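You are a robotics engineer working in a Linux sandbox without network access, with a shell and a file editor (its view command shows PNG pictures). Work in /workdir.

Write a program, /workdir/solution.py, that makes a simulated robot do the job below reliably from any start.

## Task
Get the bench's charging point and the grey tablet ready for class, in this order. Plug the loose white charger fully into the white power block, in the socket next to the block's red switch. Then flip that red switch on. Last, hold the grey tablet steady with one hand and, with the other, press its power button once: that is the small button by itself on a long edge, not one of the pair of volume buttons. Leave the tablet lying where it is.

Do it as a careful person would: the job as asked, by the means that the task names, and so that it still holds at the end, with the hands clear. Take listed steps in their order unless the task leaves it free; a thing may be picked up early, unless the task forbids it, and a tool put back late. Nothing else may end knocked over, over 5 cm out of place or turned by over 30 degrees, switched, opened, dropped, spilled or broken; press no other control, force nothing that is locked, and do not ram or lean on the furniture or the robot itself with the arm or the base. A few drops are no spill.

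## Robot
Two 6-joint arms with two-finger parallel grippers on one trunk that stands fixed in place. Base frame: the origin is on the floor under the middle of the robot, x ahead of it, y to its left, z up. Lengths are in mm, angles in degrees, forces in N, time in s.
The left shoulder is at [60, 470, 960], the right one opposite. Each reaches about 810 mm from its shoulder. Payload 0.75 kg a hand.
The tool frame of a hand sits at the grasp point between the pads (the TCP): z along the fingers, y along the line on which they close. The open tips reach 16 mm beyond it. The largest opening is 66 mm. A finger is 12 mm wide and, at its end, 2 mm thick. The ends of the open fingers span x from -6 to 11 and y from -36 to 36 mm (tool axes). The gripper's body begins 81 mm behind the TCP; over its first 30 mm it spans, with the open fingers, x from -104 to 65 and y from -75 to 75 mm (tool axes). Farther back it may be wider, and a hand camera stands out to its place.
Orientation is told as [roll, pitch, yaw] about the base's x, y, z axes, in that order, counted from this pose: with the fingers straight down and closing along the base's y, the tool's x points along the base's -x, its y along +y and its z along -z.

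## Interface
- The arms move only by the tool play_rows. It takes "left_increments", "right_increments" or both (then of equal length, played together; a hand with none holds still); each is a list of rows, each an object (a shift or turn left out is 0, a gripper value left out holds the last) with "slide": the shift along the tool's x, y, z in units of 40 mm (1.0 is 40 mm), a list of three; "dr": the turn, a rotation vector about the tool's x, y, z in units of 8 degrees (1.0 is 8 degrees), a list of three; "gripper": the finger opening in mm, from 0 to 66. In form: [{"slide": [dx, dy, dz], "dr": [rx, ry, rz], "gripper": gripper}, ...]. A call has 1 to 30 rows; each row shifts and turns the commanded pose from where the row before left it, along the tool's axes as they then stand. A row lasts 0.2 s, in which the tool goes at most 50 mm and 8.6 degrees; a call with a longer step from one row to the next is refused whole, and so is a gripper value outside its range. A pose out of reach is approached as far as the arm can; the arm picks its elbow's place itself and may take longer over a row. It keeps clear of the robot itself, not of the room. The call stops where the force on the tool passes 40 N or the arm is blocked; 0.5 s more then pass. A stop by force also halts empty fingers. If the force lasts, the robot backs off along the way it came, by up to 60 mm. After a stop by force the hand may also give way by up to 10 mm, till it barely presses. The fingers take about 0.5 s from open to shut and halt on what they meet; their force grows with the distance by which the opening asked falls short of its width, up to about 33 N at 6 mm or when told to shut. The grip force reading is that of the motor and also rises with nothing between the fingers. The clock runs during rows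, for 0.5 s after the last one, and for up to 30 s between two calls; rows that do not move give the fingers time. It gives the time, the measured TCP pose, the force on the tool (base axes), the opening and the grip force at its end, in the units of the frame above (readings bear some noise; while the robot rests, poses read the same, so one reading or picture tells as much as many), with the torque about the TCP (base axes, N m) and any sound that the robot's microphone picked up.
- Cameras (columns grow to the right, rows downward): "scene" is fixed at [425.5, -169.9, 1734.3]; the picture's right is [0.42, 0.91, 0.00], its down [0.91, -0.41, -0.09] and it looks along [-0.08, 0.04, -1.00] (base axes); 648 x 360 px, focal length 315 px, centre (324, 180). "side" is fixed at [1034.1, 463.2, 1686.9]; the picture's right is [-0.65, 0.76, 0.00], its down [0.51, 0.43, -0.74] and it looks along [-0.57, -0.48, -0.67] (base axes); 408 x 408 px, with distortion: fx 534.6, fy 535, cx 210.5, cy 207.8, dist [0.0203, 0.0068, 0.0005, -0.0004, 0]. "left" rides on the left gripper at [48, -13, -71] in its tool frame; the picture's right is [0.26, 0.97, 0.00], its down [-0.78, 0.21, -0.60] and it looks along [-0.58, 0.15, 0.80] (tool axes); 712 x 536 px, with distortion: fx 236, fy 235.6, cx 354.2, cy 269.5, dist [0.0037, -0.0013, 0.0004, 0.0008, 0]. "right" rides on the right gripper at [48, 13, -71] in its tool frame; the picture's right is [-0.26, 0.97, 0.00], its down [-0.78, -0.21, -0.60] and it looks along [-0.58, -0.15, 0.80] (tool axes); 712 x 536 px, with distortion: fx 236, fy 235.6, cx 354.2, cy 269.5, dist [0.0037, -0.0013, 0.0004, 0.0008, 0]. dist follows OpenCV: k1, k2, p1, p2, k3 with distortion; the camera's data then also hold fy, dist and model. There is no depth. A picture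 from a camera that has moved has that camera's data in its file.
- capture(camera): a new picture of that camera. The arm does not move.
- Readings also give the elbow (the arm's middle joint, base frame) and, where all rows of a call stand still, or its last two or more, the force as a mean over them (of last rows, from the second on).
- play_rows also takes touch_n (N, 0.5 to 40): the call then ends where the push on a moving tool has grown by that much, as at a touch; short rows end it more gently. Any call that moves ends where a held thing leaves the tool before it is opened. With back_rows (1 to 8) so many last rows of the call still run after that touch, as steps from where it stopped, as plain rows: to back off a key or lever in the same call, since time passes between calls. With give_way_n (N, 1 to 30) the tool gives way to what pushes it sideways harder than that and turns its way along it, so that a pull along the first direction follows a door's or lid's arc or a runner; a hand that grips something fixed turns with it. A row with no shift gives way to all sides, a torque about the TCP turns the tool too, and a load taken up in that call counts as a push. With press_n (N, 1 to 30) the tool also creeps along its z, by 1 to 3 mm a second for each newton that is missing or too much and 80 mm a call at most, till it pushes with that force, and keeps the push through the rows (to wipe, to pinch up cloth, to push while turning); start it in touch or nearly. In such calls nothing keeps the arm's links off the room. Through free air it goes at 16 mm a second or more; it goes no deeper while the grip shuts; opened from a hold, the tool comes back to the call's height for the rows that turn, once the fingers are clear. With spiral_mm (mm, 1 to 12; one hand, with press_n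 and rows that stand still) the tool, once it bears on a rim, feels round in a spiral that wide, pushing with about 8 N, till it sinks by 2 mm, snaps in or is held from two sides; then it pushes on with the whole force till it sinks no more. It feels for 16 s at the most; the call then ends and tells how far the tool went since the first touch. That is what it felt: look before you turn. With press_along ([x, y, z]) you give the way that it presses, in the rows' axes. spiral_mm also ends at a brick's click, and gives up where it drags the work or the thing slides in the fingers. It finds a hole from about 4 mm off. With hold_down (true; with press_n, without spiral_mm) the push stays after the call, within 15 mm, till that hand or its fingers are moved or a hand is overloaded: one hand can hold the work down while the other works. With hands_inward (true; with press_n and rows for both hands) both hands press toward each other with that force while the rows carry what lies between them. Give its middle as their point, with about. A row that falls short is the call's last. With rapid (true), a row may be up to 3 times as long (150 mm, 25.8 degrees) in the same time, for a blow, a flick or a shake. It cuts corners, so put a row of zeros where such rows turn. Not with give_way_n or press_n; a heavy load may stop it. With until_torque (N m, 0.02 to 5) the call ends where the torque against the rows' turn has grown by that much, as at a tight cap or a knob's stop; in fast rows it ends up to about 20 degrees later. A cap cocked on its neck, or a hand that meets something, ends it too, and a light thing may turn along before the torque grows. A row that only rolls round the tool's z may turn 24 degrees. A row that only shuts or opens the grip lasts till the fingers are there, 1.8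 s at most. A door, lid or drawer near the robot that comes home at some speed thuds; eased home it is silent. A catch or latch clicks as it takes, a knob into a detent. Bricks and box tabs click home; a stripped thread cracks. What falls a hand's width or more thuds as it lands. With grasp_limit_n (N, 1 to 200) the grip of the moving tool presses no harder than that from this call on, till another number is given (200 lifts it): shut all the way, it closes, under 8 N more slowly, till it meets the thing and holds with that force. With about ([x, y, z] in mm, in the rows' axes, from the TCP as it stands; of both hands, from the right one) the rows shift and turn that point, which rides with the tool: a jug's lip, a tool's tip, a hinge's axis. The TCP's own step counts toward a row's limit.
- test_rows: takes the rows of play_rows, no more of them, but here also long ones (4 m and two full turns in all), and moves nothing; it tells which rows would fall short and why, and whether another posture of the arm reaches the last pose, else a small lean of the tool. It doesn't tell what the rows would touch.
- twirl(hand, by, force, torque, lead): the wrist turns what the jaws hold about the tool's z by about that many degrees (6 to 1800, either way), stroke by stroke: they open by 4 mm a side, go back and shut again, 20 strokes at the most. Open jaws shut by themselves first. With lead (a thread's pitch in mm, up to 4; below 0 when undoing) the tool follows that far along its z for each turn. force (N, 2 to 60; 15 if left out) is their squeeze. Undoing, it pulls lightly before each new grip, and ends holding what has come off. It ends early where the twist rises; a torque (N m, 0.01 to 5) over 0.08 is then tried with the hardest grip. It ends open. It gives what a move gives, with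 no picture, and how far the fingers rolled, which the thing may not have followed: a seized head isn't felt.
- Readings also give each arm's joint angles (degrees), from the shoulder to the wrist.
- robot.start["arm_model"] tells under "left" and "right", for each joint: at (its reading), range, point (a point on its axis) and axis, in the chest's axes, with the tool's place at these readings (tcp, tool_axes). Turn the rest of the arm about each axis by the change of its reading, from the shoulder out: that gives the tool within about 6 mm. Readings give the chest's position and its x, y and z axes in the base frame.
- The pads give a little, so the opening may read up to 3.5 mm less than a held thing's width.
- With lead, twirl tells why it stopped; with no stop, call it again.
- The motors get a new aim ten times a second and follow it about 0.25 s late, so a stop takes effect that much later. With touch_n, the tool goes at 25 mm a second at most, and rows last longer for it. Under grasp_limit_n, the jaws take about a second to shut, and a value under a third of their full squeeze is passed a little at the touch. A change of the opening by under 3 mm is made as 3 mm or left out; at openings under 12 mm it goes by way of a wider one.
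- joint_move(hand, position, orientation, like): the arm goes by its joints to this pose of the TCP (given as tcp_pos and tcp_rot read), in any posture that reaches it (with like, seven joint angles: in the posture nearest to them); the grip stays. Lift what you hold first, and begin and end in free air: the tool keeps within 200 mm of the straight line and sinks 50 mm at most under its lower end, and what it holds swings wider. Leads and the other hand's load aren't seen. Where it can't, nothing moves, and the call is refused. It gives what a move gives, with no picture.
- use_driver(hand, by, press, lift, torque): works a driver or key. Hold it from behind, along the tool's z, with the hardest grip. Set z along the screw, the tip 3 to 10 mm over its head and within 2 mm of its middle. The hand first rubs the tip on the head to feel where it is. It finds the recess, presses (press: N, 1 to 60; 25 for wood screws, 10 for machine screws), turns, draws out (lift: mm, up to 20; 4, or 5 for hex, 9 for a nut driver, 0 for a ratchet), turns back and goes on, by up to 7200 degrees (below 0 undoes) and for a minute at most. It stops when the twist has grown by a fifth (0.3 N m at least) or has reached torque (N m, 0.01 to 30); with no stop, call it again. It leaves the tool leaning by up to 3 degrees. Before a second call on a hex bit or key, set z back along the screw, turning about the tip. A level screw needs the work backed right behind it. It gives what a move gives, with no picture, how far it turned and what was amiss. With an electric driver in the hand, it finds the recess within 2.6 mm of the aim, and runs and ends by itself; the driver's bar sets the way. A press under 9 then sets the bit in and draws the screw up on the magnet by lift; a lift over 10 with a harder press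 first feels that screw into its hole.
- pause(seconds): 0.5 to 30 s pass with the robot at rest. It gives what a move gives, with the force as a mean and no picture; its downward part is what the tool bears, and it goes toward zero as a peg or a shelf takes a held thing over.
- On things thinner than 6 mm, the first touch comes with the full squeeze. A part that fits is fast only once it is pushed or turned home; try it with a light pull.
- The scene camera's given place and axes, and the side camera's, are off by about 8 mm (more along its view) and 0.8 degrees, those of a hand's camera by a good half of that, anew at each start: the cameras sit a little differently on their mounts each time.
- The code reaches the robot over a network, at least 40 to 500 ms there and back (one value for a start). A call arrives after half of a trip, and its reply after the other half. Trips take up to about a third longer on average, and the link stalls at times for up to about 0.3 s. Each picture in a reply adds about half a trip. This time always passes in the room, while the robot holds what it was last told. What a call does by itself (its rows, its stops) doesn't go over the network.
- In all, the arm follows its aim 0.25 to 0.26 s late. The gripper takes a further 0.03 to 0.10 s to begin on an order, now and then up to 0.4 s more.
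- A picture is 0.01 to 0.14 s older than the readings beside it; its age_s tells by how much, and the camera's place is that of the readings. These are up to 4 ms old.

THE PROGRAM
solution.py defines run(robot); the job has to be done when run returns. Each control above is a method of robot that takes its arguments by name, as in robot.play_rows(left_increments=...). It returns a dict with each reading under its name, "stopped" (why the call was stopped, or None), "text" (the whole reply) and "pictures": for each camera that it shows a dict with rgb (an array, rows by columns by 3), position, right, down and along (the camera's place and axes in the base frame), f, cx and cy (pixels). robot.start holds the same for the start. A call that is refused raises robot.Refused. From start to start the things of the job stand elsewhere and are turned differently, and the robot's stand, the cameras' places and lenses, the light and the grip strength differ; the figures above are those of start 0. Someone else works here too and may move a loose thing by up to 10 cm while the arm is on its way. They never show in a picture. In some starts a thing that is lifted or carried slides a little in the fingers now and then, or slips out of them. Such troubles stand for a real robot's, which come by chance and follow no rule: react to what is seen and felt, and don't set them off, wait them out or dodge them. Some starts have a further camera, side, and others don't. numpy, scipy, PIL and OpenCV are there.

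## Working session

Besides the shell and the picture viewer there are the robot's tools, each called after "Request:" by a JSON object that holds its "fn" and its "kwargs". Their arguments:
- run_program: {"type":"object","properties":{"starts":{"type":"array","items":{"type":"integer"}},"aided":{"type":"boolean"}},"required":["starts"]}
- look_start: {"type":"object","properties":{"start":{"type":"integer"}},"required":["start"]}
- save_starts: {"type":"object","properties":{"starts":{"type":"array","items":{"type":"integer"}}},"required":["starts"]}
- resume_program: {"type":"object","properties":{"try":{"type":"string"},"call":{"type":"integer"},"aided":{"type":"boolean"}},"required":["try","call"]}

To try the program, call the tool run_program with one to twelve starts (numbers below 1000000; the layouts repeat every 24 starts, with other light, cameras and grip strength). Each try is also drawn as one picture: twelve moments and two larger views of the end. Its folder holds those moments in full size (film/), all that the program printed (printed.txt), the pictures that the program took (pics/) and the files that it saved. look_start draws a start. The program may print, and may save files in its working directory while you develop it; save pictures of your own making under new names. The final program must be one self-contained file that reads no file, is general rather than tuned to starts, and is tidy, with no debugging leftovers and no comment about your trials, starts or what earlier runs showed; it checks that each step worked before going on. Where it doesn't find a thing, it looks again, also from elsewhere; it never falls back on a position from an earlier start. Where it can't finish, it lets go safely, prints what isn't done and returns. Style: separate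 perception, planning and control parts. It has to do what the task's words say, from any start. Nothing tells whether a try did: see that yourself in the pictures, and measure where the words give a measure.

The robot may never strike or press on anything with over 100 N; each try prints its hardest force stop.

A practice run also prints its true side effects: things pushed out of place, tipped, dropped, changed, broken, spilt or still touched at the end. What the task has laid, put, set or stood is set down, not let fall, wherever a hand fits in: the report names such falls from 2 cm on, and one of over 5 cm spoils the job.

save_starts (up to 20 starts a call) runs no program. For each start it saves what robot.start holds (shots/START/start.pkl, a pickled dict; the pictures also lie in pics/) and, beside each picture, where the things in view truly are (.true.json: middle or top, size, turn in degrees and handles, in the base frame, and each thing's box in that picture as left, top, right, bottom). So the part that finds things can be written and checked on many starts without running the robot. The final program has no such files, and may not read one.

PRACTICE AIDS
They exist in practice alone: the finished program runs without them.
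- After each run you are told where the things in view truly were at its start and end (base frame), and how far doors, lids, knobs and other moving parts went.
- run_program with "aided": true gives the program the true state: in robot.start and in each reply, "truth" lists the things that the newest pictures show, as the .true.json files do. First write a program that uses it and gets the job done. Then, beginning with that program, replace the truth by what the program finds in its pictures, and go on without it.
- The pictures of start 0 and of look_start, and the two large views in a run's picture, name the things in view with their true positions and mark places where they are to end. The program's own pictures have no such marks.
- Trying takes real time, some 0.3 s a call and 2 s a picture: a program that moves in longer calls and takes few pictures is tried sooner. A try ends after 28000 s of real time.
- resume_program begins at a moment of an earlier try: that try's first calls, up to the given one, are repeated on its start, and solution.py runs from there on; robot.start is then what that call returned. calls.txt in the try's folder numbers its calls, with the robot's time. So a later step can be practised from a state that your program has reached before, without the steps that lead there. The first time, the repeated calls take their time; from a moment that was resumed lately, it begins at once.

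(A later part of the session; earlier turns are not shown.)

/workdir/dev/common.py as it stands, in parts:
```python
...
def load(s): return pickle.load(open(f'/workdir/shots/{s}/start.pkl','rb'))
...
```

```bash
cd /workdir; cat src/r_job.py
```

```text
# ======================================================================================
# The job
# ======================================================================================

Kind = namedtuple("Kind", "name spot measure distance lean")
BLOCK = Kind("power block", spot_block, measure_block, 190.0, 15.0)
TABLET = Kind("grey tablet", spot_tablet, measure_tablet, 230.0, 20.0)


class Job:
    def __init__(self, robot):
        self.robot = robot
        self.right, self.left = Arm(robot, "right"), Arm(robot, "left")
        self.overview = self.block = self.charger = self.tablet = self.hold = None
        self.yaw = self.sway = 0.0
        self.empty_places = []

    # ---- Finding things ----

    def sightings(self, kind, arm):
        """Rough poses of a thing: from the fixed cameras, then from the hand at several places."""
        arm.park()
        cameras = [camera for camera in ("scene", "side") if camera in self.robot.start["pictures"]]
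        views = [View(self.robot.capture(camera=camera)["pictures"][camera]) for camera in cameras]
        self.overview = views[0]
        for rank in zip_longest(*(kind.spot(view) for view in views)):
            yield from rank
        side = np.sign(arm.kinematics.shoulder[1])
        for x, y in ((360, 120), (560, 260), (340, -60), (520, 60), (360, 320)):
            lookout = plan_view(arm.kinematics, np.array([x, side * y, BENCH]), 340.0)
            if lookout is not None:
                arm.travel(lookout)
                yield from kind.spot(arm.look())

    def inspect(self, kind, arm, rough, yaw=None):
        """Measure a thing from above, at or near a rough pose; gives the fit and its view, or None."""
        for _ in range(3):
            middle = rough[:3, 3]
            tool = plan_view(arm.kinematics, middle, kind.distance, yaw, kind.lean)
            if tool is None:
                return None
            arm.grip(OPEN)
            arm.travel(tool)
            view = arm.look(calibrate=True)
            near = [pose for pose in kind.spot(view) if norm(pose[:2, 3] - middle[:2]) < 150]
            fit = next(filter(None, (kind.measure(view, pose) for pose in near[:2] + [rough])), None)
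            rough = fit.pose if fit else near[0] if near else rough
            if norm(rough[:2, 3] - middle[:2]) < (45 if fit else 20):
                return fit and (fit, view)
        return None

    def find(self, kind, arm, *guesses):
        """Find a thing, first where it is thought to be, and measure it from near by."""
        tried = []
        for rough in chain(guesses, self.sightings(kind, arm)):
            if rough is not None and sum(norm(rough[:2, 3] - spot) < 20 for spot in tried) < 2:
                tried.append(rough[:2, 3])
                found = self.inspect(kind, arm, rough)
                if found:
                    return found[0]
        raise Trouble(f"the {kind.name} was not found")

    # ---- Plugging in ----

    def plug_in(self):
        arm = self.right
        self.left.park()
        self.block = levelled(arm.learn(self.find(BLOCK, arm), BENCH + BLOCK_HEIGHT))
        # The lead has to leave toward the middle of the bench, or it would double back under the charger.
        self.yaw = 90.0 * np.sign(place(inv(self.block), arm.kinematics.shoulder)[1])
        for _ in range(20):
            try:
                if self.pick_charger(arm) and self.insert_charger(arm):
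                    self.seat_charger(arm)
                    return
            except Slipped:
                print("The charger slipped in the fingers; taking it anew.")
                note('SLIP',self.robot.n) #D
                if self.hold is not None:
                    self.charger, self.hold = arm.pose @ self.hold, None
        raise Trouble("the charger would not go in")

    def find_charger(self, arm):
        """Once the hand has been at the charger, it may lie in any way, also on the block."""
        fallen = self.charger is not None

        def spot(view):
            return [pose for pose in spot_charger(view) if block_distance(self.block, pose[:3, 3]) > 10
                    and norm(pose[:2, 3] - arm.kinematics.shoulder[:2]) < 760]

        def measure(view, rough):
            on_block = block_distance(self.block, np.r_[rough[:2, 3], BENCH + BLOCK_HEIGHT / 2]) == 0
            fit = measure_charger(view, rough, BENCH + BLOCK_HEIGHT * on_block, fallen)
            return fit if fit and sum(gap(fit.pose, pose)[0] < 35 for pose in self.empty_places) < 2 else None

        guesses = [self.charger]
        if fallen and block_distance(self.block, self.charger[:3, 3]) < 120:
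            guesses += [self.block @ frame(x * X) for x in (0, 45, -45, 90, -90)]
        self.settle_charger(arm, self.find(Kind("charger", spot, measure, 190.0, 10.0), arm, *guesses), learn=True)

    def settle_charger(self, arm, fit, learn):
        """Take in where the resting charger is seen; where it stands on the bench, the arm can learn from it."""
        learn = learn and fit.pose[2, 2] > 0.98 and abs(underside(fit.pose) - BENCH) < 15
        self.charger = aligned(arm.learn(fit, BENCH - PIN_TIPS[2]) if learn else fit.pose, Z, 8.0)

    def pick_charger(self, arm):
        """Take the charger for plugging in; false where it has moved, or lay so that it had to be put down anew."""
        self.find_charger(arm)
        grasp, rest = plan_grasp(arm.kinematics, self.block, self.charger), None
        if grasp is None:
            plan = plan_righting(arm.kinematics, self.block, self.charger, self.free_spots(), self.yaw)
            if plan is None:
                self.drag_charger(arm)
                return False
            grasp, rest = plan
        tr=self.robot.truth.get('charger',{}); note('grasp',self.robot.n,self.charger[:3,3].round(),'up',self.charger[2,:3].round(1),round(heading(self.charger[:3,0])),'z',grasp[:3,2].round(1),'->',rest is not None and rest[2,:3].round(),'| true',tr.get('centre'),tr.get('yaw'),tr.get('tilt')) #D
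        if not self.approach_charger(arm, grasp):
            return False
        self.lift_charger(arm)
        if rest is not None:
            self.put_charger_down(arm, rest)
            self.let_go(arm)
        return rest is None

    def drag_charger(self, arm):
        """Draw a charger that lies against the block out into the open."""
        print("The fingers cannot get round the charger where it seems to lie.")
        self.empty_places.append(self.charger)
        drag = plan_drag(arm.kinematics, self.block, self.charger)
        note('grasp drag',self.robot.n,self.charger[:3,3].round(),self.charger[2,:3].round(1),drag is not None,self.robot.truth.get('charger',{}).get('centre')) #D
        if drag is not None:
            arm.grip(0)
            arm.travel(shifted(drag[0], 20 * Z), within=3.0)
            arm.move(*drag, stride=8.0)
            arm.rise(BENCH + 100)

    def sight_charger(self, view, doubt):
        return fit_model(view, charger_model, self.charger, own_doubt(self.charger, doubt))

    def approach_charger(self, arm, grasp):
        """Steer the open fingers round the charger by sight; false where it is no longer there."""
        arm.travel(backed(self.charger @ grasp, 65, 15), BENCH + 165)
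        fit = self.sight_charger(arm.look(), [7, 7, 5, 1.5, 1.5, 4])
        note('  approach',round(fit.support,2),fit.seen,step_between(self.charger,fit.pose),step_between(fit.pose @ grasp, arm.pose)) #D
        if fit.support < 0.6:
            self.empty_places.append(self.charger)
            return False
        self.settle_charger(arm, fit, learn=True)
        arm.move(backed(self.charger @ grasp, 25), stride=12.0, within=4.0)
        for doubt in [[3, 3, 3, 1, 1, 2]] + [[2, 2, 2, 1, 1, 1.5]] * 3:
            view = arm.look()
            fit = self.sight_charger(view, doubt)
            # A finger that brushes the lead turns the charger; the fingers set it square again as they shut.
            turned = self.sight_charger(view, [5, 5, 2, 2, 2, 12]) if fit.support < 0.6 else fit
            brushed = turned.support > fit.support + 0.08
            fit = turned if brushed else fit
            note('  approach',round(fit.support,2),fit.seen,step_between(self.charger,fit.pose),step_between(fit.pose @ grasp, arm.pose),brushed) #D
            if fit.support < 0.45:
                arm.move(backed(arm.pose, 40, 20), stride=15.0)
                return False
            self.settle_charger(arm, fit, learn=False)
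            miss = step_between(self.charger @ grasp, arm.pose)
            if (brushed and abs(miss[2]) < 10) or (abs(miss[1]) < 1.2 and norm(miss[:3]) < 3.5):
                break
            arm.move(self.charger @ grasp, stride=12.0, within=1.5)
        return True

    def lift_charger(self, arm):
        """Shut the fingers round the charger and raise it a little; it is put back where it slides far."""
        self.hold = inv(arm.pose) @ self.charger
        arm.grip(0)
        say(arm,'shut') #D
        arm.move(shifted(arm.pose, 25 * Z), stride=12.0)
        self.track_charger(arm, arm.look(), [2, 0.7, 2, 0.5, 2, 0.5])
        raised = (arm.pose @ self.hold)[2, 3] - self.charger[2, 3]
        if place(inv(self.hold), PADS)[2] > CHARGER_HALF[2] - 10:
            arm.move(shifted(arm.pose, -raised * Z), stride=8.0)
            self.let_go(arm)
            raise Slipped("the charger hangs by its edge")

    def track_charger(self, arm, view, doubt=(1, 0.7, 1, 0.5, 1, 0.5)):
        """Measure how the charger lies between the fingers."""
        if arm.opening < 20:
            raise Slipped("the charger left the fingers")
        prior = arm.pose @ squared(self.hold)
        steady = fit_model(view, charger_model, prior, doubt)
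        slid = fit_model(view, charger_model, shifted(prior, -6 * Z), [8, 0.7, 11, 0.5, 10, 0.5])
        fit = slid if slid.support > steady.support + 0.08 else steady
        note('  hold',round(steady.support,2),round(slid.support,2),step_between(prior,fit.pose),inv(inv(arm.pose)@fit.pose)[:3]@np.r_[PADS,1],step_between(levelled(fit.pose),fit.pose)[3:],self.robot.truth.get('charger',{}).get('tilt')) #D
        if fit.support > 0.4:
            self.hold = inv(arm.pose) @ fit.pose

    def grasp_will_do(self, arm):
        """The hand has to lean well over for its camera to see the pins, and to reach a far socket."""
        if abs(self.hold[1, 0]) > 0.7:
            return True
        sway, best = (plan_sway(arm.kinematics, self.block, self.yaw, tool) for tool in (inv(self.hold), side_grasp()))
        distance, angle = gap(inv(self.hold), side_grasp())
        return sway is not None and sway < (best or 0) + 2.5 and distance < 20 and angle < 23

    def free_spots(self):
        return free_spots(self.overview, self.block)

    def put_charger_down(self, arm, rest):
        """Lower the held charger into a resting pose and loosen the fingers, which still keep it from tipping."""
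        above = shifted(rest @ inv(self.hold), 30 * Z)
        way = norm(above[:2, 3] - arm.pose[:2, 3])
        if way > 30 or gap(above, arm.pose)[1] > 30:
            arm.travel(above, BENCH + (90 if way < 50 else 130), within=5.0)
            self.track_charger(arm, arm.look())
        arm.move(shifted(rest @ inv(self.hold), 8 * Z), stride=5.0, within=2.0)
        self.track_charger(arm, arm.look())
        arm.move(shifted(rest @ inv(self.hold), -3 * Z), stride=5.0)
        say(arm,'rest') #D
        note('  stands',(arm.pose @ self.hold)[:3,3],step_between(rest,arm.pose @ self.hold),'lean',round(lean_of(self.hold))) #D
        self.charger, self.hold = aligned(arm.pose @ self.hold, Z), None
        arm.grip(arm.opening + 10)

    def shift_grasp(self, arm):
        """Stand the charger and swing the hand round it, bit by bit, or the fingers would drag it over."""
        rest = plan_rest(arm.kinematics, self.free_spots(), self.yaw, inv(self.hold))
        if rest is None:
            raise Trouble("there is no place to stand the charger")
        for _ in range(4):
            lean = min(lean_of(self.hold) + 46, BEST_LEAN)
            self.put_charger_down(arm, rest)
            arm.move(*pivoting(arm.pose, self.charger @ side_grasp(lean), PADS), within=2.5)
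            self.lift_charger(arm)
            if lean_of(self.hold) > BEST_LEAN - 16:
                break

    def let_go(self, arm):
        self.hold = None
        arm.grip(OPEN)
        arm.move(backed(arm.pose, 45, 10), stride=12.0)

    def over_socket(self, arm, height):
        """The tool's pose that has the held charger's pins this high above the holes."""
        self.sway = plan_sway(arm.kinematics, self.block, self.yaw, inv(self.hold), self.sway)
        if self.sway is None:
            raise OutOfReach("the socket is out of reach")
        return shifted(entry_pose(self.block, self.yaw, self.sway) @ inv(self.hold), height * self.block[:3, 2])

    def sight_socket(self, arm, doubt=(2.5, 2.5, 2.5, 1, 1, 1)):
        """Measure the held charger and the block in one picture; gives the pins' tips and the twist."""
        view = arm.look()
        self.track_charger(arm, view)
        charger = arm.pose @ self.hold
        view.blockers.append(charger_solid(charger))
        fit = fit_model(view, block_model(), self.block, doubt)
        if fit.support > 0.55:
            self.block = fit.pose
        entry = entry_pose(self.block, self.yaw, self.sway)
        note('  socket',round(fit.support,2),fit.seen,place(inv(self.block) @ charger, PIN_TIPS),step_between(entry, charger)[3:],self.sway,arm.joints[1:3]) #D
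        return place(inv(self.block) @ charger, PIN_TIPS), gap(entry, charger)[1]

    def carry_charger(self, arm):
        """Bring the held charger over the socket."""
        for _ in range(2):
            if not self.grasp_will_do(arm):
                self.shift_grasp(arm)
        self.sway = 0.0
        above = self.over_socket(arm, 38)
        arm.rise(above[2, 3])
        arm.reach(above, stride=25.0, within=8.0)
        self.sight_socket(arm, [8, 8, 8, 2, 2, 3])

    def enter_holes(self, arm):
        """Steer the pins into the holes by sight and feel; false where they stand on the plate."""
        arm.move(self.over_socket(arm, 14), stride=8.0, within=3.0)
        allowance, arm.heard = np.zeros(3), []
        for attempt in range(6):
            for _ in range(5):
                tips, twist = self.sight_socket(arm)
                if norm(tips[:2] - allowance[:2]) < 1.0 and 1.5 < tips[2] < 7 and twist < 1.8:
                    break
                arm.move(shifted(self.over_socket(arm, 4), self.block[:3, :3] @ allowance), stride=8.0, within=1.2)
            arm.follow(arm.path_through([shifted(self.over_socket(arm, -5), self.block[:3, :3] @ allowance)], 3.0))
            say(arm,'down') #D
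            tips, _ = self.sight_socket(arm)
            note(self.robot.truth.get('charger')) #D
            # Pins that stand on the plate are at its height, which settles their distance from the camera.
            ray = tips - place(inv(self.block) @ arm.pose, arm.mount[:3, 3])
            miss = tips - ray * np.clip(tips[2], -2.5, 0) / ray[2]
            note('  miss',miss,allowance) #D
            entered = tips[2] < (-2.2 if norm(tips[:2]) < 2.0 else -4.5)
            if not entered and norm(miss[:2]) > 2.0 and attempt % 3 < 2:
                allowance[:2] = np.clip(allowance[:2] - 0.7 * miss[:2], -4, 4)
                arm.move(shifted(arm.pose, 6 * Z), stride=6.0)
                continue
            arm.bear_down(12.0, 2.0, wrist=0.3, spiral_mm=4.0)
            say(arm,'press') #D
            self.sight_socket(arm)
            note(self.robot.truth.get('charger')) #D
            if "snap" in arm.heard or pins_are_in(self.block, arm.pose @ self.hold):
                return True
            arm.move(shifted(arm.pose, 8 * Z), stride=6.0)
        return False

    def insert_charger(self, arm):
        """Carry the held charger to the socket and leave it in the holes; false where it has to be taken anew."""
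        try:
            self.carry_charger(arm)
            entered = self.enter_holes(arm)
            if entered and self.sway == 0:
                arm.push_until_snap([])
        except OutOfReach:
            entered = False
        except Slipped:
            entered = self.hold is not None and pins_are_in(self.block, arm.pose @ self.hold)
            if not entered:
                raise
        if not entered:
            self.put_charger_down(arm, self.charger)
        self.let_go(arm)
        return entered

    def seat_charger(self, arm):
        """Push the charger down until it has snapped in and is seen to be fully in."""
        viewpoint, proud = arm.pose, self.charger_stands_proud(arm)
        for pushes in range(3):
            if "snap" in arm.heard and (pushes or proud < 0.7):
                break
            self.push_home(arm, proud)
            arm.grip(OPEN)
            arm.travel(viewpoint, BENCH + 160)
            proud = self.charger_stands_proud(arm)
        if proud > (4.0 if "snap" in arm.heard else 1.0):
            raise Trouble("the charger did not go fully in")

    def charger_stands_proud(self, arm):
        """How far the charger in the socket is from being fully in."""
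        view, seat = arm.look(), frame(SEATED_HEIGHT * Z, turn(Z, self.yaw))
        charger = fit_model(view, charger_model, self.block @ shifted(seat, 2 * Z), [2, 2, 4, 3, 2, 1])
        self.charger = charger.pose
        if charger.support < 0.35 and "snap" not in arm.heard:
            raise Slipped("the charger is not in the socket")
        view.blockers.append(charger_solid(charger.pose))
        block = fit_model(view, block_model(), self.block, [2.5, 2.5, 2.5, 1, 1, 1])
        if block.support > 0.55:
            self.block = block.pose
        note('  proud',round(charger.support,2),round(block.support,2),step_between(self.block@seat,charger.pose),self.robot.truth.get('charger')) #D
        return place(inv(self.block), charger.pose[:3, 3])[2] - SEATED_HEIGHT

    def push_home(self, arm, proud):
        """Push the charger down from its top with the shut fingertips."""
        top = place(self.block, (SEATED_HEIGHT + CHARGER_HALF[2] + max(proud, 0)) * Z)
        tool = plan_poke(arm.kinematics, top, TIP_LOWER, heading(top - arm.kinematics.shoulder), 25.0)
        arm.rise(BENCH + 160)
        arm.grip(0)
        arm.travel(shifted(tool, 12 * Z), BENCH + 160, within=2.0)
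        arm.follow(arm.path_through([shifted(tool, -2 * Z)], 5.0))
        say(arm,'ontop') #D
        arm.push_until_snap(np.array([[-4, 0, 0], [8, 0, 0], [-4, -6, 0], [0, 12, 0]]) @ self.block[:3, :3].T)
        arm.rise(BENCH + 160)

    # ---- Switching on ----

    def switch_on(self):
        arm = self.right
        end = ROCKER_PIVOT + turn(Y, -ROCKER_TILT) @ (ROCKER_HALF * [1, 0, 1] - 5 * X)
        for _ in range(2):
            spot = place(self.block, end)
            tool = plan_poke(arm.kinematics, spot, TIP_LOWER, heading(spot - arm.kinematics.shoulder), 15.0)
            if tool is None:
                raise OutOfReach("the switch is out of reach")
            arm.rise(BENCH + 150)
            arm.grip(0)
            for height, doubt in ((45, 7), (18, 3)):
                arm.travel(with_point_at(tool[:3, :3], TIP_LOWER, place(self.block, end) + height * Z),
                           BENCH + (150 if height > 20 else 0), within=3.0)
                fit = fit_model(arm.look(), rocker_model(-ROCKER_TILT), self.block, [doubt] * 3 + [1, 1, 1.5])
                note('  rocker',round(fit.support,2),fit.seen,step_between(self.block,fit.pose)) #D
                if fit.support > 0.7:
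                    self.block = fit.pose
            start = with_point_at(tool[:3, :3], TIP_LOWER, place(self.block, end) + 6 * Z)
            for depth in (13, 19, 26, 34):
                arm.move(start, stride=8.0, within=2.0)
                heard = arm.tap(start, -(6 + depth) * Z, 6.0, dwell=3)
                say(arm,'tap%d'%depth) #D
                if heard:
                    break
            if self.switch_is_on(arm):
                return
        raise Trouble("the switch did not flip")

    def switch_is_on(self, arm):
        """Look at the rocker from the side."""
        arm.rise(BENCH + 150)
        arm.grip(OPEN)
        tool = plan_view(arm.kinematics, place(self.block, -30 * X), 150.0, heading(self.block[:3, 1]), 30.0)
        arm.travel(tool, BENCH + 150)
        view = arm.look()
        view.blockers.append(charger_solid(self.block @ frame(SEATED_HEIGHT * Z, turn(Z, 90))))
        rough = max((fit_model(view, block_model(tilt), self.block, [6, 6, 6, 1.5, 1.5, 2])
                     for tilt in (-ROCKER_TILT, ROCKER_TILT)), key=lambda fit: fit.support)
        off, on = (fit_model(view, rocker_model(tilt), rough.pose, [1, 1, 1, 0.5, 0.5, 0.5]).support
                   for tilt in (-ROCKER_TILT, ROCKER_TILT))
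        note('  switch',round(rough.support,2),off,on,self.robot.truth.get('power block switch',{}).get('now')) #D
        self.block = rough.pose
        return on > off

    # ---- Pressing the power button ----

    def press_power(self):
        was_lit = None
        for _ in range(4):
            presser, holder, button = self.find_button()
            lit = screen_is_lit(presser.look(), self.tablet)
            was_lit = lit if was_lit is None else was_lit
            if lit != was_lit:
                return
            presser.park()
            held = self.hold_tablet(holder, button)
            if held is not None and self.press_button(presser, holder, button,
                                                      lambda: screen_is_lit(holder.look(), held) != was_lit):
                return
            self.clear_hands()
        raise Trouble("the power button was not pressed")

    def find_button(self):
        """Find the tablet and its power button; gives the arm on the button's side, the other arm and its place."""
        for presser, holder in ((self.right, self.left), (self.left, self.right)) * 2:
            fit = self.find(TABLET, presser, self.tablet)
            self.tablet = levelled(presser.learn(fit, BENCH + TABLET_HEIGHT))
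            if place(inv(self.tablet), presser.kinematics.shoulder)[1] > 0:
                self.tablet = self.tablet @ frame(rotation=turn(Z, 180))
            for distance, lean in ((170.0, 30.0), (210.0, 35.0)):
                edge = place(self.tablet, -TABLET_HALF[1] * Y)
                tool = plan_view(presser.kinematics, edge, distance, heading(self.tablet[:3, 1]), lean)
                if tool is not None:
                    presser.travel(tool)
                    view = presser.look()
                    fit = measure_tablet(view, self.tablet)
                    button = fit and find_power_button(view, fit.pose)
                    note('  button',fit and (round(fit.support,2),fit.seen,step_between(self.tablet,fit.pose)),button) #D
                    if button is not None:
                        self.tablet = levelled(presser.learn(fit, BENCH + TABLET_HEIGHT))
                        return presser, holder, button
            presser.park()
        raise Trouble("the power button was not found")

    def hold_tablet(self, arm, button):
        """Hold the tablet down across from the button; gives its pose as this arm sees it, or None."""
        found = self.inspect(TABLET, arm, self.tablet, heading(-self.tablet[:3, 1]))
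        if not found:
            return None
        tablet = levelled(arm.learn(found[0], BENCH + TABLET_HEIGHT))
        if tablet[:3, 0] @ self.tablet[:3, 0] < 0:
            tablet = tablet @ frame(rotation=turn(Z, 180))
        tool = plan_poke(arm.kinematics, place(tablet, [0.45 * button, 57.0, 0.0]), TIP_LOWER,
                         heading(-tablet[:3, 1]), 40.0, swings=range(-45, 46, 15), sways=(0,))
        if tool is None:
            raise OutOfReach("the tablet is out of reach")
        tool = inv(tablet) @ tool
        arm.reach(shifted(tablet @ tool, 45 * Z), within=5.0)
        fit = fit_model(arm.look(), tablet_model, tablet, [4, 4, 4, 1, 1, 1.5])
        note('  holdfit',round(fit.support,2),fit.seen,step_between(tablet,fit.pose),arm.offsets.values,heading(-tool[:3,0]),np.degrees(np.arccos(-tool[2,2]))) #D
        if fit.support < 0.6:
            return None
        tablet = levelled(arm.learn(fit, BENCH + TABLET_HEIGHT))
        tool = tablet @ tool
        arm.grip(36.0)
        arm.move(shifted(tool, 12 * Z), stride=12.0, within=2.5)
        arm.follow(arm.path_through([shifted(tool, 2 * Z)], 4.0))
        say(arm,'touch'+str(arm.pose[:3,3]-tool[:3,3])) #D
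        stopped = arm.bear_down(13.0, 3.0, hold_down=True)
        say(arm,'hold'+str(arm.pose[:3,3]-tool[:3,3])) #D
        return tipped(tablet) if not stopped and abs(arm.pose[2, 3] - tool[2, 3] + 2) < 6 else None

    def sight_button(self, arm, holder, button, guesses, doubt):
        """Measure the held tablet and its button, starting from some guesses; false where it is not seen."""
        view = arm.look()
        view.blockers += finger_solids(holder.pose, holder.opening)
        fit = max((fit_model(view, together(tablet_model, button_model(button)), guess, doubt) for guess in guesses),
                  key=lambda fit: fit.support)
        note('  near',round(fit.support,2),fit.seen,step_between(self.tablet,fit.pose),np.degrees(fit.pose[2,:2]),fit.spread,self.robot.truth.get('grey tablet power button',{}).get('centre')) #D
        if fit.support > 0.6:
            self.tablet = fit.pose
        return fit.support > 0.6

    def line_up(self, arm, press, height):
        """Bring the fingertips to rest where their stroke will meet the button; gives its length, or None.

        They always come from above, as the shoulder sticks in small moves.
        """
        allowance = np.zeros(3)
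        for _ in range(10):
            start = self.tablet @ shifted(press.tool, allowance + height * Z - 8 * press.way)
            arm.move(shifted(start, 12 * Z), stride=12.0)
            arm.move(start, stride=4.0)
            arm.relax()
            off = place(inv(self.tablet) @ arm.pose, TIP_UPPER) - place(press.tool, TIP_UPPER) - height * Z
            miss = off - off[1] * press.way
            note('  line',off,miss) #D
            if abs(miss[2]) < 0.9 and abs(miss[0]) < 3.0 and off[1] < -3:
                return -off[1]
            allowance -= 0.25 * (off + 8 * press.way)
        return None

    def press_button(self, arm, holder, button, answered):
        """Tap the held tablet's button unless the screen has answered; false where it still has not."""
        lying, self.tablet = self.tablet, tipped(self.tablet)
        lookout = plan_poke(arm.kinematics, place(self.tablet, [button + 5, -TABLET_HALF[1] - 7, 34]), TIP_UPPER,
                            heading(self.tablet[:3, 1]) - 10, 24.0, (0, -10, -20), other_hand=holder.pose)
        if lookout is None:
            raise OutOfReach("the power button is out of reach")
        arm.travel(backed(lookout, 35, 20), within=10.0)
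        if not self.sight_button(arm, holder, button, [self.tablet, tipped(lying, 2.0), lying], [7, 7, 5, 2, 2, 3]):
            return False
        arm.move(self.tablet @ inv(tipped(lying)) @ lookout, stride=20.0, within=6.0)
        self.sight_button(arm, holder, button, [self.tablet], [2.5, 2.5, 2.5, 1, 1, 1])
        press = plan_press(arm.kinematics, self.tablet, button, holder.pose)
        if press is None:
            raise OutOfReach("the power button is out of reach")
        arm.grip(0)
        for height in (0.0, 1.0, 1.8, 1.0, -1.0):
            distance = self.line_up(arm, press, height)
            if distance is None or answered():
                break
            arm.heard,holder.heard=[],[]; before=place(inv(self.tablet)@arm.pose,TIP_UPPER)+distance*press.way #D
            arm.heard = []
            arm.jab(press.turns, plan_jab(distance))
            note('TAP',before.round(1),round(place(inv(self.tablet)@arm.pose,TIP_UPPER)[2],1),answered(),arm.heard+holder.heard) #D
            if answered():
                break
            if "click" in arm.heard:
                print("The power button clicked but the screen did not change; it may have gone in twice.")
        arm.move(backed(arm.pose, 20, 45), stride=15.0)
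        arm.grip(OPEN)
        return answered()

    # ---- Ending ----

    def clear_hands(self):
        """Set down what is still held, and take both hands away from the things."""
        if self.hold is not None:
            with suppress(Slipped):
                self.put_charger_down(self.right, self.charger)
            self.let_go(self.right)
        for arm in (self.left, self.right):
            arm.rise(BENCH + 100)
        for arm in (self.left, self.right):
            arm.park()


def run(robot):
    job = Job(robot)
    steps = [("plug the charger in", job.plug_in), ("switch the power block on", job.switch_on),
             ("press the tablet's power button", job.press_power)]
    try:
        while steps:
            steps[0][1]()
            steps.pop(0)
    except (Trouble, robot.Refused) as trouble:
        print(f"Stopped: {trouble}. Not done: {'; '.join(name for name, _ in steps)}.")
    try:
        job.clear_hands()
    except (Trouble, robot.Refused) as trouble:
        print(f"Stopped: {trouble}. Not done: take the hands clear.")
```

```bash
cd /workdir/runs/075_start150; ls pics | tr '\n' ' '; ls film; cat /workdir/dev/mk.sh; cat /workdir/dev/rb.sh; cat /workdir/dev/mkres.py; cat /workdir/dev/final.sh; cat /workdir/dev/e5.py
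```

```text
000_left.json 000_left.png 000_right.json 000_right.png 000_scene.json 000_scene.png 000_side.json 000_side.png 004_scene.json 004_scene.png 005_side.json 005_side.png 007_right.json 007_right.png 010_scene.json 010_scene.png 011_side.json 011_side.png 013_right.json 013_right.png 017_right.json 017_right.png 022_right.json 022_right.png 027_right.json 027_right.png 030_right.json 030_right.png 036_right.json 036_right.png 040_right.json 040_right.png 048_right.json 048_right.png 051_right.json 051_right.png 058_right.json 058_right.png 062_right.json 062_right.png 067_right.json 067_right.png 071_right.json 071_right.png 076_right.json 076_right.png 078_right.json 078_right.png 081_right.json 081_right.png 089_right.json 089_right.png 105_right.json 105_right.png 113_right.json 113_right.png 115_right.json 115_right.png 124_right.json 124_right.png 127_scene.json 127_scene.png 128_side.json 128_side.png 130_right.json 130_right.png 132_right.json 132_right.png 134_right.json 134_right.png 137_left.json 137_left.png 140_left.json 140_left.png 148_right.json 148_right.png 150_right.json 150_right.png 185_left.json 185_left.png 187_left.json 187_left.png 191_left.json 191_left.png 00_0s.png
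01_11s.png
02_31s.png
03_55s.png
04_77s.png
05_94s.png
06_123s.png
07_149s.png
08_179s.png
09_217s.png
10_257s.png
11_302s.png
#!/bin/bash
cd /workdir; cat src/[a-y]_*.py dev/rec.py dev/$1 > solution.py; python3 -m py_compile solution.py
#!/bin/bash
for d in /workdir/runs/$1*; do echo "== $(basename $d)"; grep -E "^(grasp|HELD|DROP|SLIP|DONE|TROUBLE|  stands)|approach 0\.[0-5]" $d/notes.txt | sed -E "s/'name': 'charger', //; s/'size': \[[^]]*\], //; s/array//g; s/'centre'://; s/'foot_top_z':.*//; s/\.0([],])/\1/g; s/\.([] ])/\1/g; s/  +/ /g" | sed -E "s/^ stands.*lean/ L/" | cut -c1-150 | awk '{ if ($1=="L") printf " L%s",$2; else printf "\n%s",$0 }'; echo; done
"""mkres.py run call exp.py : solution.py for a resumed experiment, with the job's state rebuilt"""
from lib import *
L=getlog(sys.argv[1]); st=L[0][1]; call=int(sys.argv[2])
S={k:st[k] for k in ('arm_model','chest position','chest axes')}
class R: start=st
for h in ('left','right'):
    p=st['pictures'][h]; p['rgb']=np.zeros((4,4,3),np.uint8)
arms={h:Arm(R,h) for h in ('left','right')}; n=-1; state={}
for name,o in L:
    if name!='tag':
        n+=1
        if n>call: break
        if 'right_tcp_pos' in o: last=o
    elif o['name']=='look':
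        a=arms[o['hand']]; a.read(last); a.offsets.values=a.kinematics.solve(o['tool'],a.joints)-a.joints; a.mount=inv(o['tool'])@o['pose']
    elif o['name']=='follow': arms[o['hand']].slack=o['slack']
    elif o['name']=='fit' and o['fit'][1]>0.55:
        key={'together':'tablet','tablet_model':'tablet','block_model':'block','charger_model':'charger'}.get(o['model'])
        if key: state[key]=o['fit'][0].tolist()
A={h:dict(offsets=a.offsets.values.tolist(),mount=a.mount.tolist(),stated=a.stated_mount.tolist(),slack=np.array(a.slack).tolist()) for h,a in arms.items()}
src=''.join(open(f).read() for f in sorted(glob.glob('/workdir/src/[a-y]_*.py')))+open('/workdir/dev/rec.py').read()
src+='\nSTART=%r\nARMS=%r\nSTATE=%r\n'%(S,A,state)+'''
def revive(robot):
    job=Job.__new__(Job); job.robot=robot; job.overview=job.block=job.charger=job.tablet=job.hold=None; job.yaw=-90.; job.sway=0.
    for hand,d in ARMS.items():
        a=Arm.__new__(Arm); a.robot,a.hand=robot,hand; a.kinematics=Kinematics(START,hand); a.offsets=JointOffsets(a.kinematics)
        a.offsets.values=np.array(d['offsets']); a.offsets.doubt*=0.2; a.mount=np.array(d['mount']); a.stated_mount=np.array(d['stated']); a.mount_support=1.0
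        a.slack,a.heard=np.array(d['slack']),[]; a.read(robot.start); setattr(job,hand,a)
    for k,v in STATE.items(): setattr(job,k,np.array(v))
    robot.start.setdefault("pictures",{})
    return job
def blue(robot):
    o=robot.capture(camera='right'); r=o['pictures']['right']['rgb'].astype(int)
    return int(((r[...,2]-r[...,0]>70)&(r[...,1]-r[...,0]>40)).mean()*1000)
'''+open('/workdir/dev/'+sys.argv[3]).read()
open('/workdir/solution.py','w').write(src)
#!/bin/bash
cd /workdir; cat src/[a-y]_*.py | grep -v '#D$' > solution.py; python3 -m py_compile solution.py
awk 'length>120{print "LONG",NR,length}' solution.py; grep -nE "note\(|say\(|truth|tag\(|open\(" solution.py; wc -l solution.py
python3 - <<'P'
import ast,re
s=open('/workdir/solution.py').read(); t=ast.parse(s); names=set()
for n in ast.walk(t):
    if isinstance(n,(ast.FunctionDef,ast.ClassDef)): names.add(n.name)
    elif isinstance(n,ast.Name) and isinstance(n.ctx,ast.Store): names.add(n.id)
    elif isinstance(n,ast.Attribute) and isinstance(n.ctx,ast.Store): names.add(n.attr)
    elif isinstance(n,ast.alias): names.add(n.asname or n.name)
loads={n.id for n in ast.walk(t) if isinstance(n,ast.Name) and isinstance(n.ctx,ast.Load)}|{n.attr for n in ast.walk(t) if isinstance(n,ast.Attribute) and isinstance(n.ctx,ast.Load)}
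print('unused',sorted(names-loads))
for f in ast.walk(t):
    if isinstance(f,ast.FunctionDef):
        st={n.id for n in ast.walk(f) if isinstance(n,ast.Name) and isinstance(n.ctx,ast.Store)}|{a.arg for a in f.args.args}
        ld={n.id for n in ast.walk(f) if isinstance(n,ast.Name) and isinstance(n.ctx,ast.Load)}
        if st-ld-{'_','self'}: print(f.name,st-ld-{'_','self'})
import builtins
defined=names|set(dir(builtins))|{a.arg for n in ast.walk(t) if isinstance(n,ast.arguments) for a in n.args+[x for x in (n.vararg,n.kwarg) if x]+n.kwonlyargs}|{n.name for n in ast.walk(t) if isinstance(n,ast.ExceptHandler)}
print('undefined',{n.id for n in ast.walk(t) if isinstance(n,ast.Name)}-defined)
P

_run=run
def run(robot):
    robot=Rec(robot)
    try: _run(robot)
    except Trouble as t: note('TROUBLE',t); print('TROUBLE',t)
    finally: dump()
_look=Arm.look
def _l(self,*a,**k):
    v=_look(self,*a,**k); tag('look',hand=self.hand,pose=v.pose,tool=self.pose,opening=self.opening); return v
Arm.look=_l
_fit=fit_model
def fit_model(view,model,prior,sigma,*a,**k):
    f=_fit(view,model,prior,sigma,*a,**k); tag('fit',model=model.__qualname__.split('.')[0],prior=prior,sigma=sigma,fit=tuple(f),view=view.pose); return f
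```

```bash
cd /workdir; cat src/p_control.py
```

```text
# ======================================================================================
# Control
# ======================================================================================

class Trouble(Exception):
    """A step could not be done."""


class Slipped(Trouble):
    """The held thing has left the fingers."""


class OutOfReach(Trouble):
    """The arm cannot get to a pose."""


class Arm:
    """One arm with its gripper and camera."""

    # Friction lets each joint rest this far to either side of its command.
    PLAY = np.array([0.15, 1.2, 0.4, 0.3, 0.35, 0.3])
    # The slack that is left when a stop has set the command to the measured pose.
    SLACK_AFTER_STOP = np.array([0.0, 0.9, 0.0, 0.0, 0.0, 0.0])

    def __init__(self, robot, hand):
        self.robot, self.hand = robot, hand
        self.kinematics = Kinematics(robot.start, hand)
        self.offsets = JointOffsets(self.kinematics)
        self.slack, self.heard = np.zeros(6), []
        self.read(robot.start)
        self.stated_mount = self.mount = inv(self.pose) @ View(robot.start["pictures"][hand]).pose
        self.mount_support = 0.55

    def read(self, reply):
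        self.reply = reply
        rotation = Rotation.from_euler("xyz", reply[self.hand + "_tcp_rot"], degrees=True).as_matrix()
        rough = np.array(reply[self.hand + "_joint angles"])[Kinematics.JOINTS]
        exact = self.kinematics.solve(frame(reply[self.hand + "_tcp_pos"], rotation @ FINGERS_DOWN), rough)
        self.joints = rough if exact is None else exact
        self.force = np.array(reply[self.hand + "_ft_force"])
        self.opening = reply[self.hand + "_width"]
        self.listen(reply)

    def listen(self, reply):
        self.heard += [sound.strip() for sound in (reply.get("heard") or "").split(",") if sound]

    @property
    def pose(self):
        """Where the tool truly is, as far as is known."""
        return self.kinematics.forward(self.joints + self.offsets.values)

    def play(self, rows, **options):
        """Play any number of rows; gives the reason of a stop, or None."""
        for first in range(0, len(rows), 30):
            self.read(self.robot.play_rows(**{self.hand + "_increments": rows[first:first + 30]}, **options))
            if self.reply["stopped"]:
                self.slack = self.SLACK_AFTER_STOP
                if "left the tool" in self.reply["stopped"]:
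                    raise Slipped("the held thing left the fingers")
                break
        return self.reply["stopped"]

    @staticmethod
    def rows_through(poses):
        rows = []
        for start, end in zip(poses, poses[1:]):
            step = step_between(start, end)
            count = int(max(norm(step[:3]) / 45.0, norm(step[3:]) / 8.0)) + 1
            for done in range(count):
                slide = turn(step[3:], -done / count) @ step[:3]
                rows.append({"slide": (slide / count / 40).tolist(), "dr": (step[3:] / count / 8).tolist()})
        return rows

    def follow(self, path, **options):
        """Play a path of joint readings, with the commands leading each joint by its friction."""
        slack = self.slack
        aims = [self.joints + slack]
        for before, after in zip([self.joints] + path, path):
            needed = np.clip(slack + 8 * (after - before), -self.PLAY, self.PLAY)
            if len(path) > 1 and np.abs(needed - slack).max() > 0.8:
                aims.append(before + needed)
            slack = needed
            aims.append(after + slack)
        limits = self.kinematics.limits
        aims = np.clip(aims, limits[:, 0] + 1, limits[:, 1] - 1)
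        stopped = self.play(self.rows_through([self.kinematics.forward(aim) for aim in aims]), **options)
        if not stopped:
            self.slack = np.clip(aims[-1] - self.joints, -self.PLAY, self.PLAY)
        return stopped

    def path_through(self, targets, stride):
        path = [self.joints + self.offsets.values]
        for target in targets:
            stretch = route(self.kinematics, path[-1], target, stride)
            if stretch is None:
                raise OutOfReach(f"the {self.hand} hand cannot reach {target[:3, 3].round()}")
            path += stretch
        return [joints - self.offsets.values for joints in path[1:]]

    def move(self, *targets, stride=35.0, within=None):
        """Go through some poses; with a tolerance, correct until the readings are that near to the last.

        Gives false where the arm was stopped on its way.
        """
        for _ in range(4):
            if self.follow(self.path_through(targets, stride)):
                return False
            targets = targets[-1:]
            distance, angle = gap(self.pose, targets[0])
            if within is None or (distance < within and angle < max(within, 0.8)):
                break
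        return True

    def reach(self, target, **options):
        """Go to a pose through free air, where friction in a stretched arm may still trip a stop."""
        if not any(self.move(target, **options) for _ in range(3)):
            raise Trouble(f"the {self.hand} arm is blocked")

    def rise(self, height):
        """Go straight up until the tool is at least this high, drawing in where the reach is short."""
        inward = unit((self.kinematics.shoulder - self.pose[:3, 3]) * [1, 1, 0])
        lift = height - self.pose[2, 3]
        for draw in (0, 15, 30, 60) if lift > 3 else ():
            target = shifted(self.pose, lift * Z + draw * inward)
            if draw == 60 or ease(self.kinematics, [target]) > 0:
                return self.reach(target, stride=25.0)

    def travel(self, target, height=BENCH + 130, within=None):
        """Go to a pose, passing over the things on the bench."""
        self.rise(height)
        above = shifted(target, max(height - target[2, 3], 0) * Z)
        if above[2, 3] > target[2, 3] + 3:
            self.reach(above)
        self.reach(target, within=within)

    def bear_down(self, force, seconds, shift=np.zeros(3), wrist=0.65, **options):
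        """Creep down until the tool pushes with a force; the first second also shifts it.

        The shoulder and the wrist give, so the command has to swing about both, or the tool would skid.
        """
        axes, lever = self.pose[:3, :3], self.pose[:3, 3] - self.kinematics.shoulder
        direction = unit(unit(np.cross(np.cross(Z, lever), lever)) + wrist * (axes[2, 2] * axes[:, 2] - Z))
        aim = self.path_through([shifted(self.pose, 5 * direction)], 35.0)[-1]
        slack = np.clip(8 * (aim - self.joints), -self.PLAY, self.PLAY)
        rows = [{"slide": (shift @ axes / 200).tolist()}] * 5 + [{}] * round(seconds * 5 - 5)
        stopped = self.play(rows, press_n=force, press_along=(direction @ axes).tolist(), **options)
        if not stopped:
            self.slack = slack
        return stopped

    def ease_off(self):
        self.bear_down(1.0, 2.4)

    def push_until_snap(self, rocks):
        """Push down, rocking the tool by these shifts until a snap is heard, then a little longer."""
        for shift in [np.zeros(3), *rocks]:
            where=self.pose[:3,3] #D
            stopped = self.bear_down(22.0, 3.0, shift)
            say(self,'push %s moved %s'%(shift,self.pose[:3,3]-where)) #D
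            if stopped:
                return
            if "snap" in self.heard:
                break
        if not self.bear_down(22.0, 1.4):
            self.ease_off()

    def tap(self, start, shift, stride, dwell=1):
        """Push in from a pose and come straight back; gives the sounds heard."""
        self.heard = []
        deepest = shifted(start, shift)
        if self.follow(self.path_through([deepest] * (1 + dwell) + [start], stride)):
            self.move(start, stride=stride)
        return self.heard

    def relax(self):
        """Take the lead out of the commands, so that the joints neither creep nor jump on."""
        if not self.play(self.rows_through([self.kinematics.forward(self.joints + lead) for lead in (self.slack, 0)])):
            self.slack = np.zeros(6)

    def jab(self, turns, steps):
        """Turn the relaxed joints by these multiples of some angles, one a row."""
        poses = [self.kinematics.forward(self.joints + step * turns) for step in (0, *steps)]
        return self.play(self.rows_through(poses))

    def grip(self, opening):
        if abs(opening - self.opening) > 1:
            self.play([{"gripper": float(opening)}, {}])

    def look(self, calibrate=False):
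        """A picture from the hand; with calibrate, the open fingers in it tell where the camera really sits."""
        reply = self.robot.capture(camera=self.hand)
        self.listen(reply)
        view = View(reply["pictures"][self.hand], self.stated_mount)
        if calibrate and self.opening > OPEN - 1 and self.mount_support < 0.9:
            fit = fit_model(view, finger_model(self.opening), np.eye(4), [4, 4, 5, 0.4, 0.4, 0.4])
            if fit.support > self.mount_support:
                self.mount, self.mount_support = inv(fit.pose) @ self.stated_mount, fit.support
        view.pose, view.blockers = self.pose @ self.mount, finger_solids(self.pose, self.opening)
        return view

    def learn(self, fit, height):
        """Better the joint offsets from a thing just seen standing level; gives its corrected pose."""
        relative = inv(self.pose) @ fit.pose
        self.offsets.learn(self.joints, relative, fit.spread, height)
        return self.pose @ relative

    def park(self):
        """Go to the arm's own side, out of the fixed cameras' sight of the bench."""
        self.travel(frame([330, 0.85 * self.kinematics.shoulder[1], BENCH + 270], hand_axes(0)))
```

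```bash
cd /workdir; ls shots | tr '\n' ' '; cat dev/rec.py; grep -n "SEATED_HEIGHT\|^BENCH\|BLOCK_HEIGHT =\|CHARGER_HALF =\|PIN_TIPS =" src/c_models.py src/a_geometry.py; ls runs/075_start150/pics/*true* 2>/dev/null
```

```text
0 1 10 11 12 13 14 15 16 17 18 19 2 20 21 22 23 24 25 26 27 28 29 3 30 31 32 33 34 35 36 37 38 39 4 40 41 42 43 44 45 46 47 48 49 5 50 51 52 53 54 55 56 57 58 59 6 7 8 9 
import pickle as _pk, time as _tm
np.set_printoptions(precision=2,suppress=True,linewidth=200)
LOG=[]; _NOTES=[]
def note(*a):
    _NOTES.append(' '.join(str(x) for x in a)); open('notes.txt','a').write(_NOTES[-1]+'\n')
class Rec:
    def __init__(s,r): s._r=r; s.truth={}; s.n=0; s.start=r.start; s.Refused=r.Refused; LOG.append(('start',r.start))
    def __getattr__(s,n):
        def f(**k):
            o=getattr(s._r,n)(**k); o['args']=k; LOG.append((n,o)); s.n=len(LOG)-1
            if o.get('truth'): s.truth={**getattr(s,'truth',{}),**{t['name']:t for t in o['truth'][::-1]}}
            return o
        return f
def dump():
    for n,o in LOG:
        for p in o.get('pictures',{}).values():
            if not isinstance(p['rgb'],bytes): p['rgb']=cv2.imencode('.webp',np.ascontiguousarray(p['rgb'][...,::-1]),[cv2.IMWRITE_WEBP_QUALITY,101])[1].tobytes()
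    _pk.dump(LOG,open('log.pkl','wb'))
def tag(name,**k): LOG.append(('tag',dict(name=name,**k)))
def say(arm,t=''):
    o=arm.reply; extra=[l for l in o['text'].split('\n') if not l.startswith(('left','right','chest','clock'))]
    note(len([1 for n,_ in LOG if n not in('tag','start')]),t,'t',o['clock'],arm.pose[:3,3],'q',arm.joints.round(1),'F',arm.force,'w',arm.opening,o[arm.hand+'_gripper_force'],extra or '')

_follow=Arm.follow
def _f(self,path,**k):
    q0,s0=self.joints.copy(),self.slack.copy(); r=_follow(self,path,**k); tag('follow',hand=self.hand,q0=q0,s0=s0,goal=path[-1],q=self.joints.copy(),slack=self.slack.copy(),n=len(path),k=k); return r
Arm.follow=_f
src/c_models.py:15:SEATED_HEIGHT = 23.5
```

View /workdir/runs/075_start150/pics/124_right.png

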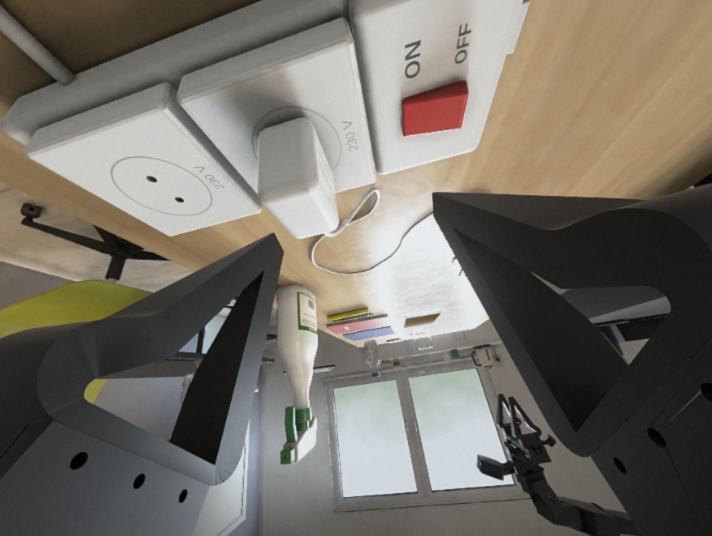

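Request:
{"fn": "save_starts", "kwargs": {"starts": [149,150]}}

```text
shots/149: start.pkl, pics/000_scene.true.json, pics/000_right.true.json, pics/000_left.true.json, pics/000_side.true.json
shots/150: start.pkl, pics/000_scene.true.json, pics/000_right.true.json, pics/000_left.true.json, pics/000_side.true.json
```

```bash
cd /workdir; cp solution.py dev/final_075.py; md5sum solution.py runs/075_start150/solution.py; for s in 149 150; do python3 - <<P
import json,glob
for f in glob.glob('/workdir/shots/$s/**/*scene*.true.json',recursive=True):
    d=json.load(open(f))
    for t in (d if isinstance(d,list) else d.get('things',d)):
        if any(k in str(t) for k in ('charger','power block')): print($s,str(t)[:260])
P
done; dev/mk.sh e5.py
```

```text
49f0f64bc4287c76a69a3cedbfe6e413  solution.py
49f0f64bc4287c76a69a3cedbfe6e413  runs/075_start150/solution.py
149 {'name': 'charger', 'centre': [348.0, -20.0, 737.0], 'size': [44.0, 30.0, 63.0], 'yaw': -103.0, 'tilt': 0, 'foot_top_z': [705.0, 768.0], 'box': [299, 205, 321, 221]}
149 {'name': 'power block switch', 'centre': [547.0, -230.0, 748.0], 'handles': [[545.0, -230.0, 754.0]], 'moves': 'turns', 'axis': [0.0, 1.0, 0.0], 'pivot': [547.0, -230.0, 747.0], 'now': -12.0, 'shut_open': [-12.0, 12.0], 'box': [382, 134, 391, 146]}
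150 {'name': 'charger', 'centre': [237.0, -100.0, 736.0], 'size': [44.0, 30.0, 63.0], 'yaw': 145.0, 'tilt': 0, 'foot_top_z': [705.0, 768.0], 'box': [313, 198, 327, 217]}
150 {'name': 'power block switch', 'centre': [497.0, -230.0, 748.0], 'handles': [[495.0, -230.0, 754.0]], 'moves': 'turns', 'axis': [0.0, 1.0, 0.0], 'pivot': [497.0, -230.0, 747.0], 'now': -12.0, 'shut_open': [-12.0, 12.0], 'box': [341, 114, 350, 126]}
```

Request:
{"fn": "run_program", "kwargs": {"starts": [150], "aided": true}}

```text
start 150: the program ran to its end; ended at 274 s after 163 calls; force stops 0; side effects: none; picture: runs/077_start150/film.png
truly, at the start (base frame, mm): charger middle [237.0, -100.0, 736.0], turned 145.0 degrees; desk socket middle [577.0, -235.0, 746.0], turned -90.0 degrees; power block switch middle [497.0, -230.0, 748.0], turned to -12.0 degrees (shut -12.0, open 12.0); tablet middle [290.0, 120.0, 710.0], turned 90.0 degrees; charging plug middle [415.0, 101.0, 708.0], turned 0.0 degrees; charging lead middle [448.0, -89.0, 710.0]; spray bottle trigger middle [730.0, 63.0, 930.0], turned to -0.0 degrees (shut 0.0, open 20.0); spray bottle middle [730.0, 100.0, 840.0], turned 90.0 degrees
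truly, at the end (base frame, mm): charger middle [577.0, -234.0, 771.0], turned -90.0 degrees; desk socket middle [577.0, -235.0, 746.0], turned -90.0 degrees; power block switch middle [497.0, -230.0, 748.0], turned to 12.0 degrees (shut -12.0, open 12.0); tablet middle [292.0, 120.0, 710.0], turned 89.0 degrees; tablet middle [460.0, 615.0, 710.0], turned 176.0 degrees; charging plug middle [415.0, 101.0, 708.0], turned 0.0 degrees; highlighter middle [671.0, 315.0, 713.0], turned 95.0 degrees; pen middle [680.0, 375.0, 710.0], turned -4.0 degrees
truly, parts that move: power block switch turns from -12 (shut) to 12 (open) degrees: -12 at the start, -12 to 12 on the way, 12 at the end; spray bottle trigger turns from 0 (shut) to 20 (open) degrees: -0 at the start, -0 to -0 on the way, -0 at the end; grey tablet volume up button slides from 0 (shut) to 0 (open) mm: -0 at the start, -0 to -0 on the way, -0 at the end; grey tablet power button slides from 0 (shut) to 0 (open) mm: -0 at the start, -0 to -0 on the way, -0 at the end; grey tablet volume down button slides from 0 (shut) to 0 (open) mm: -0 at the start, -0 to -0 on the way, -0 at the end
```

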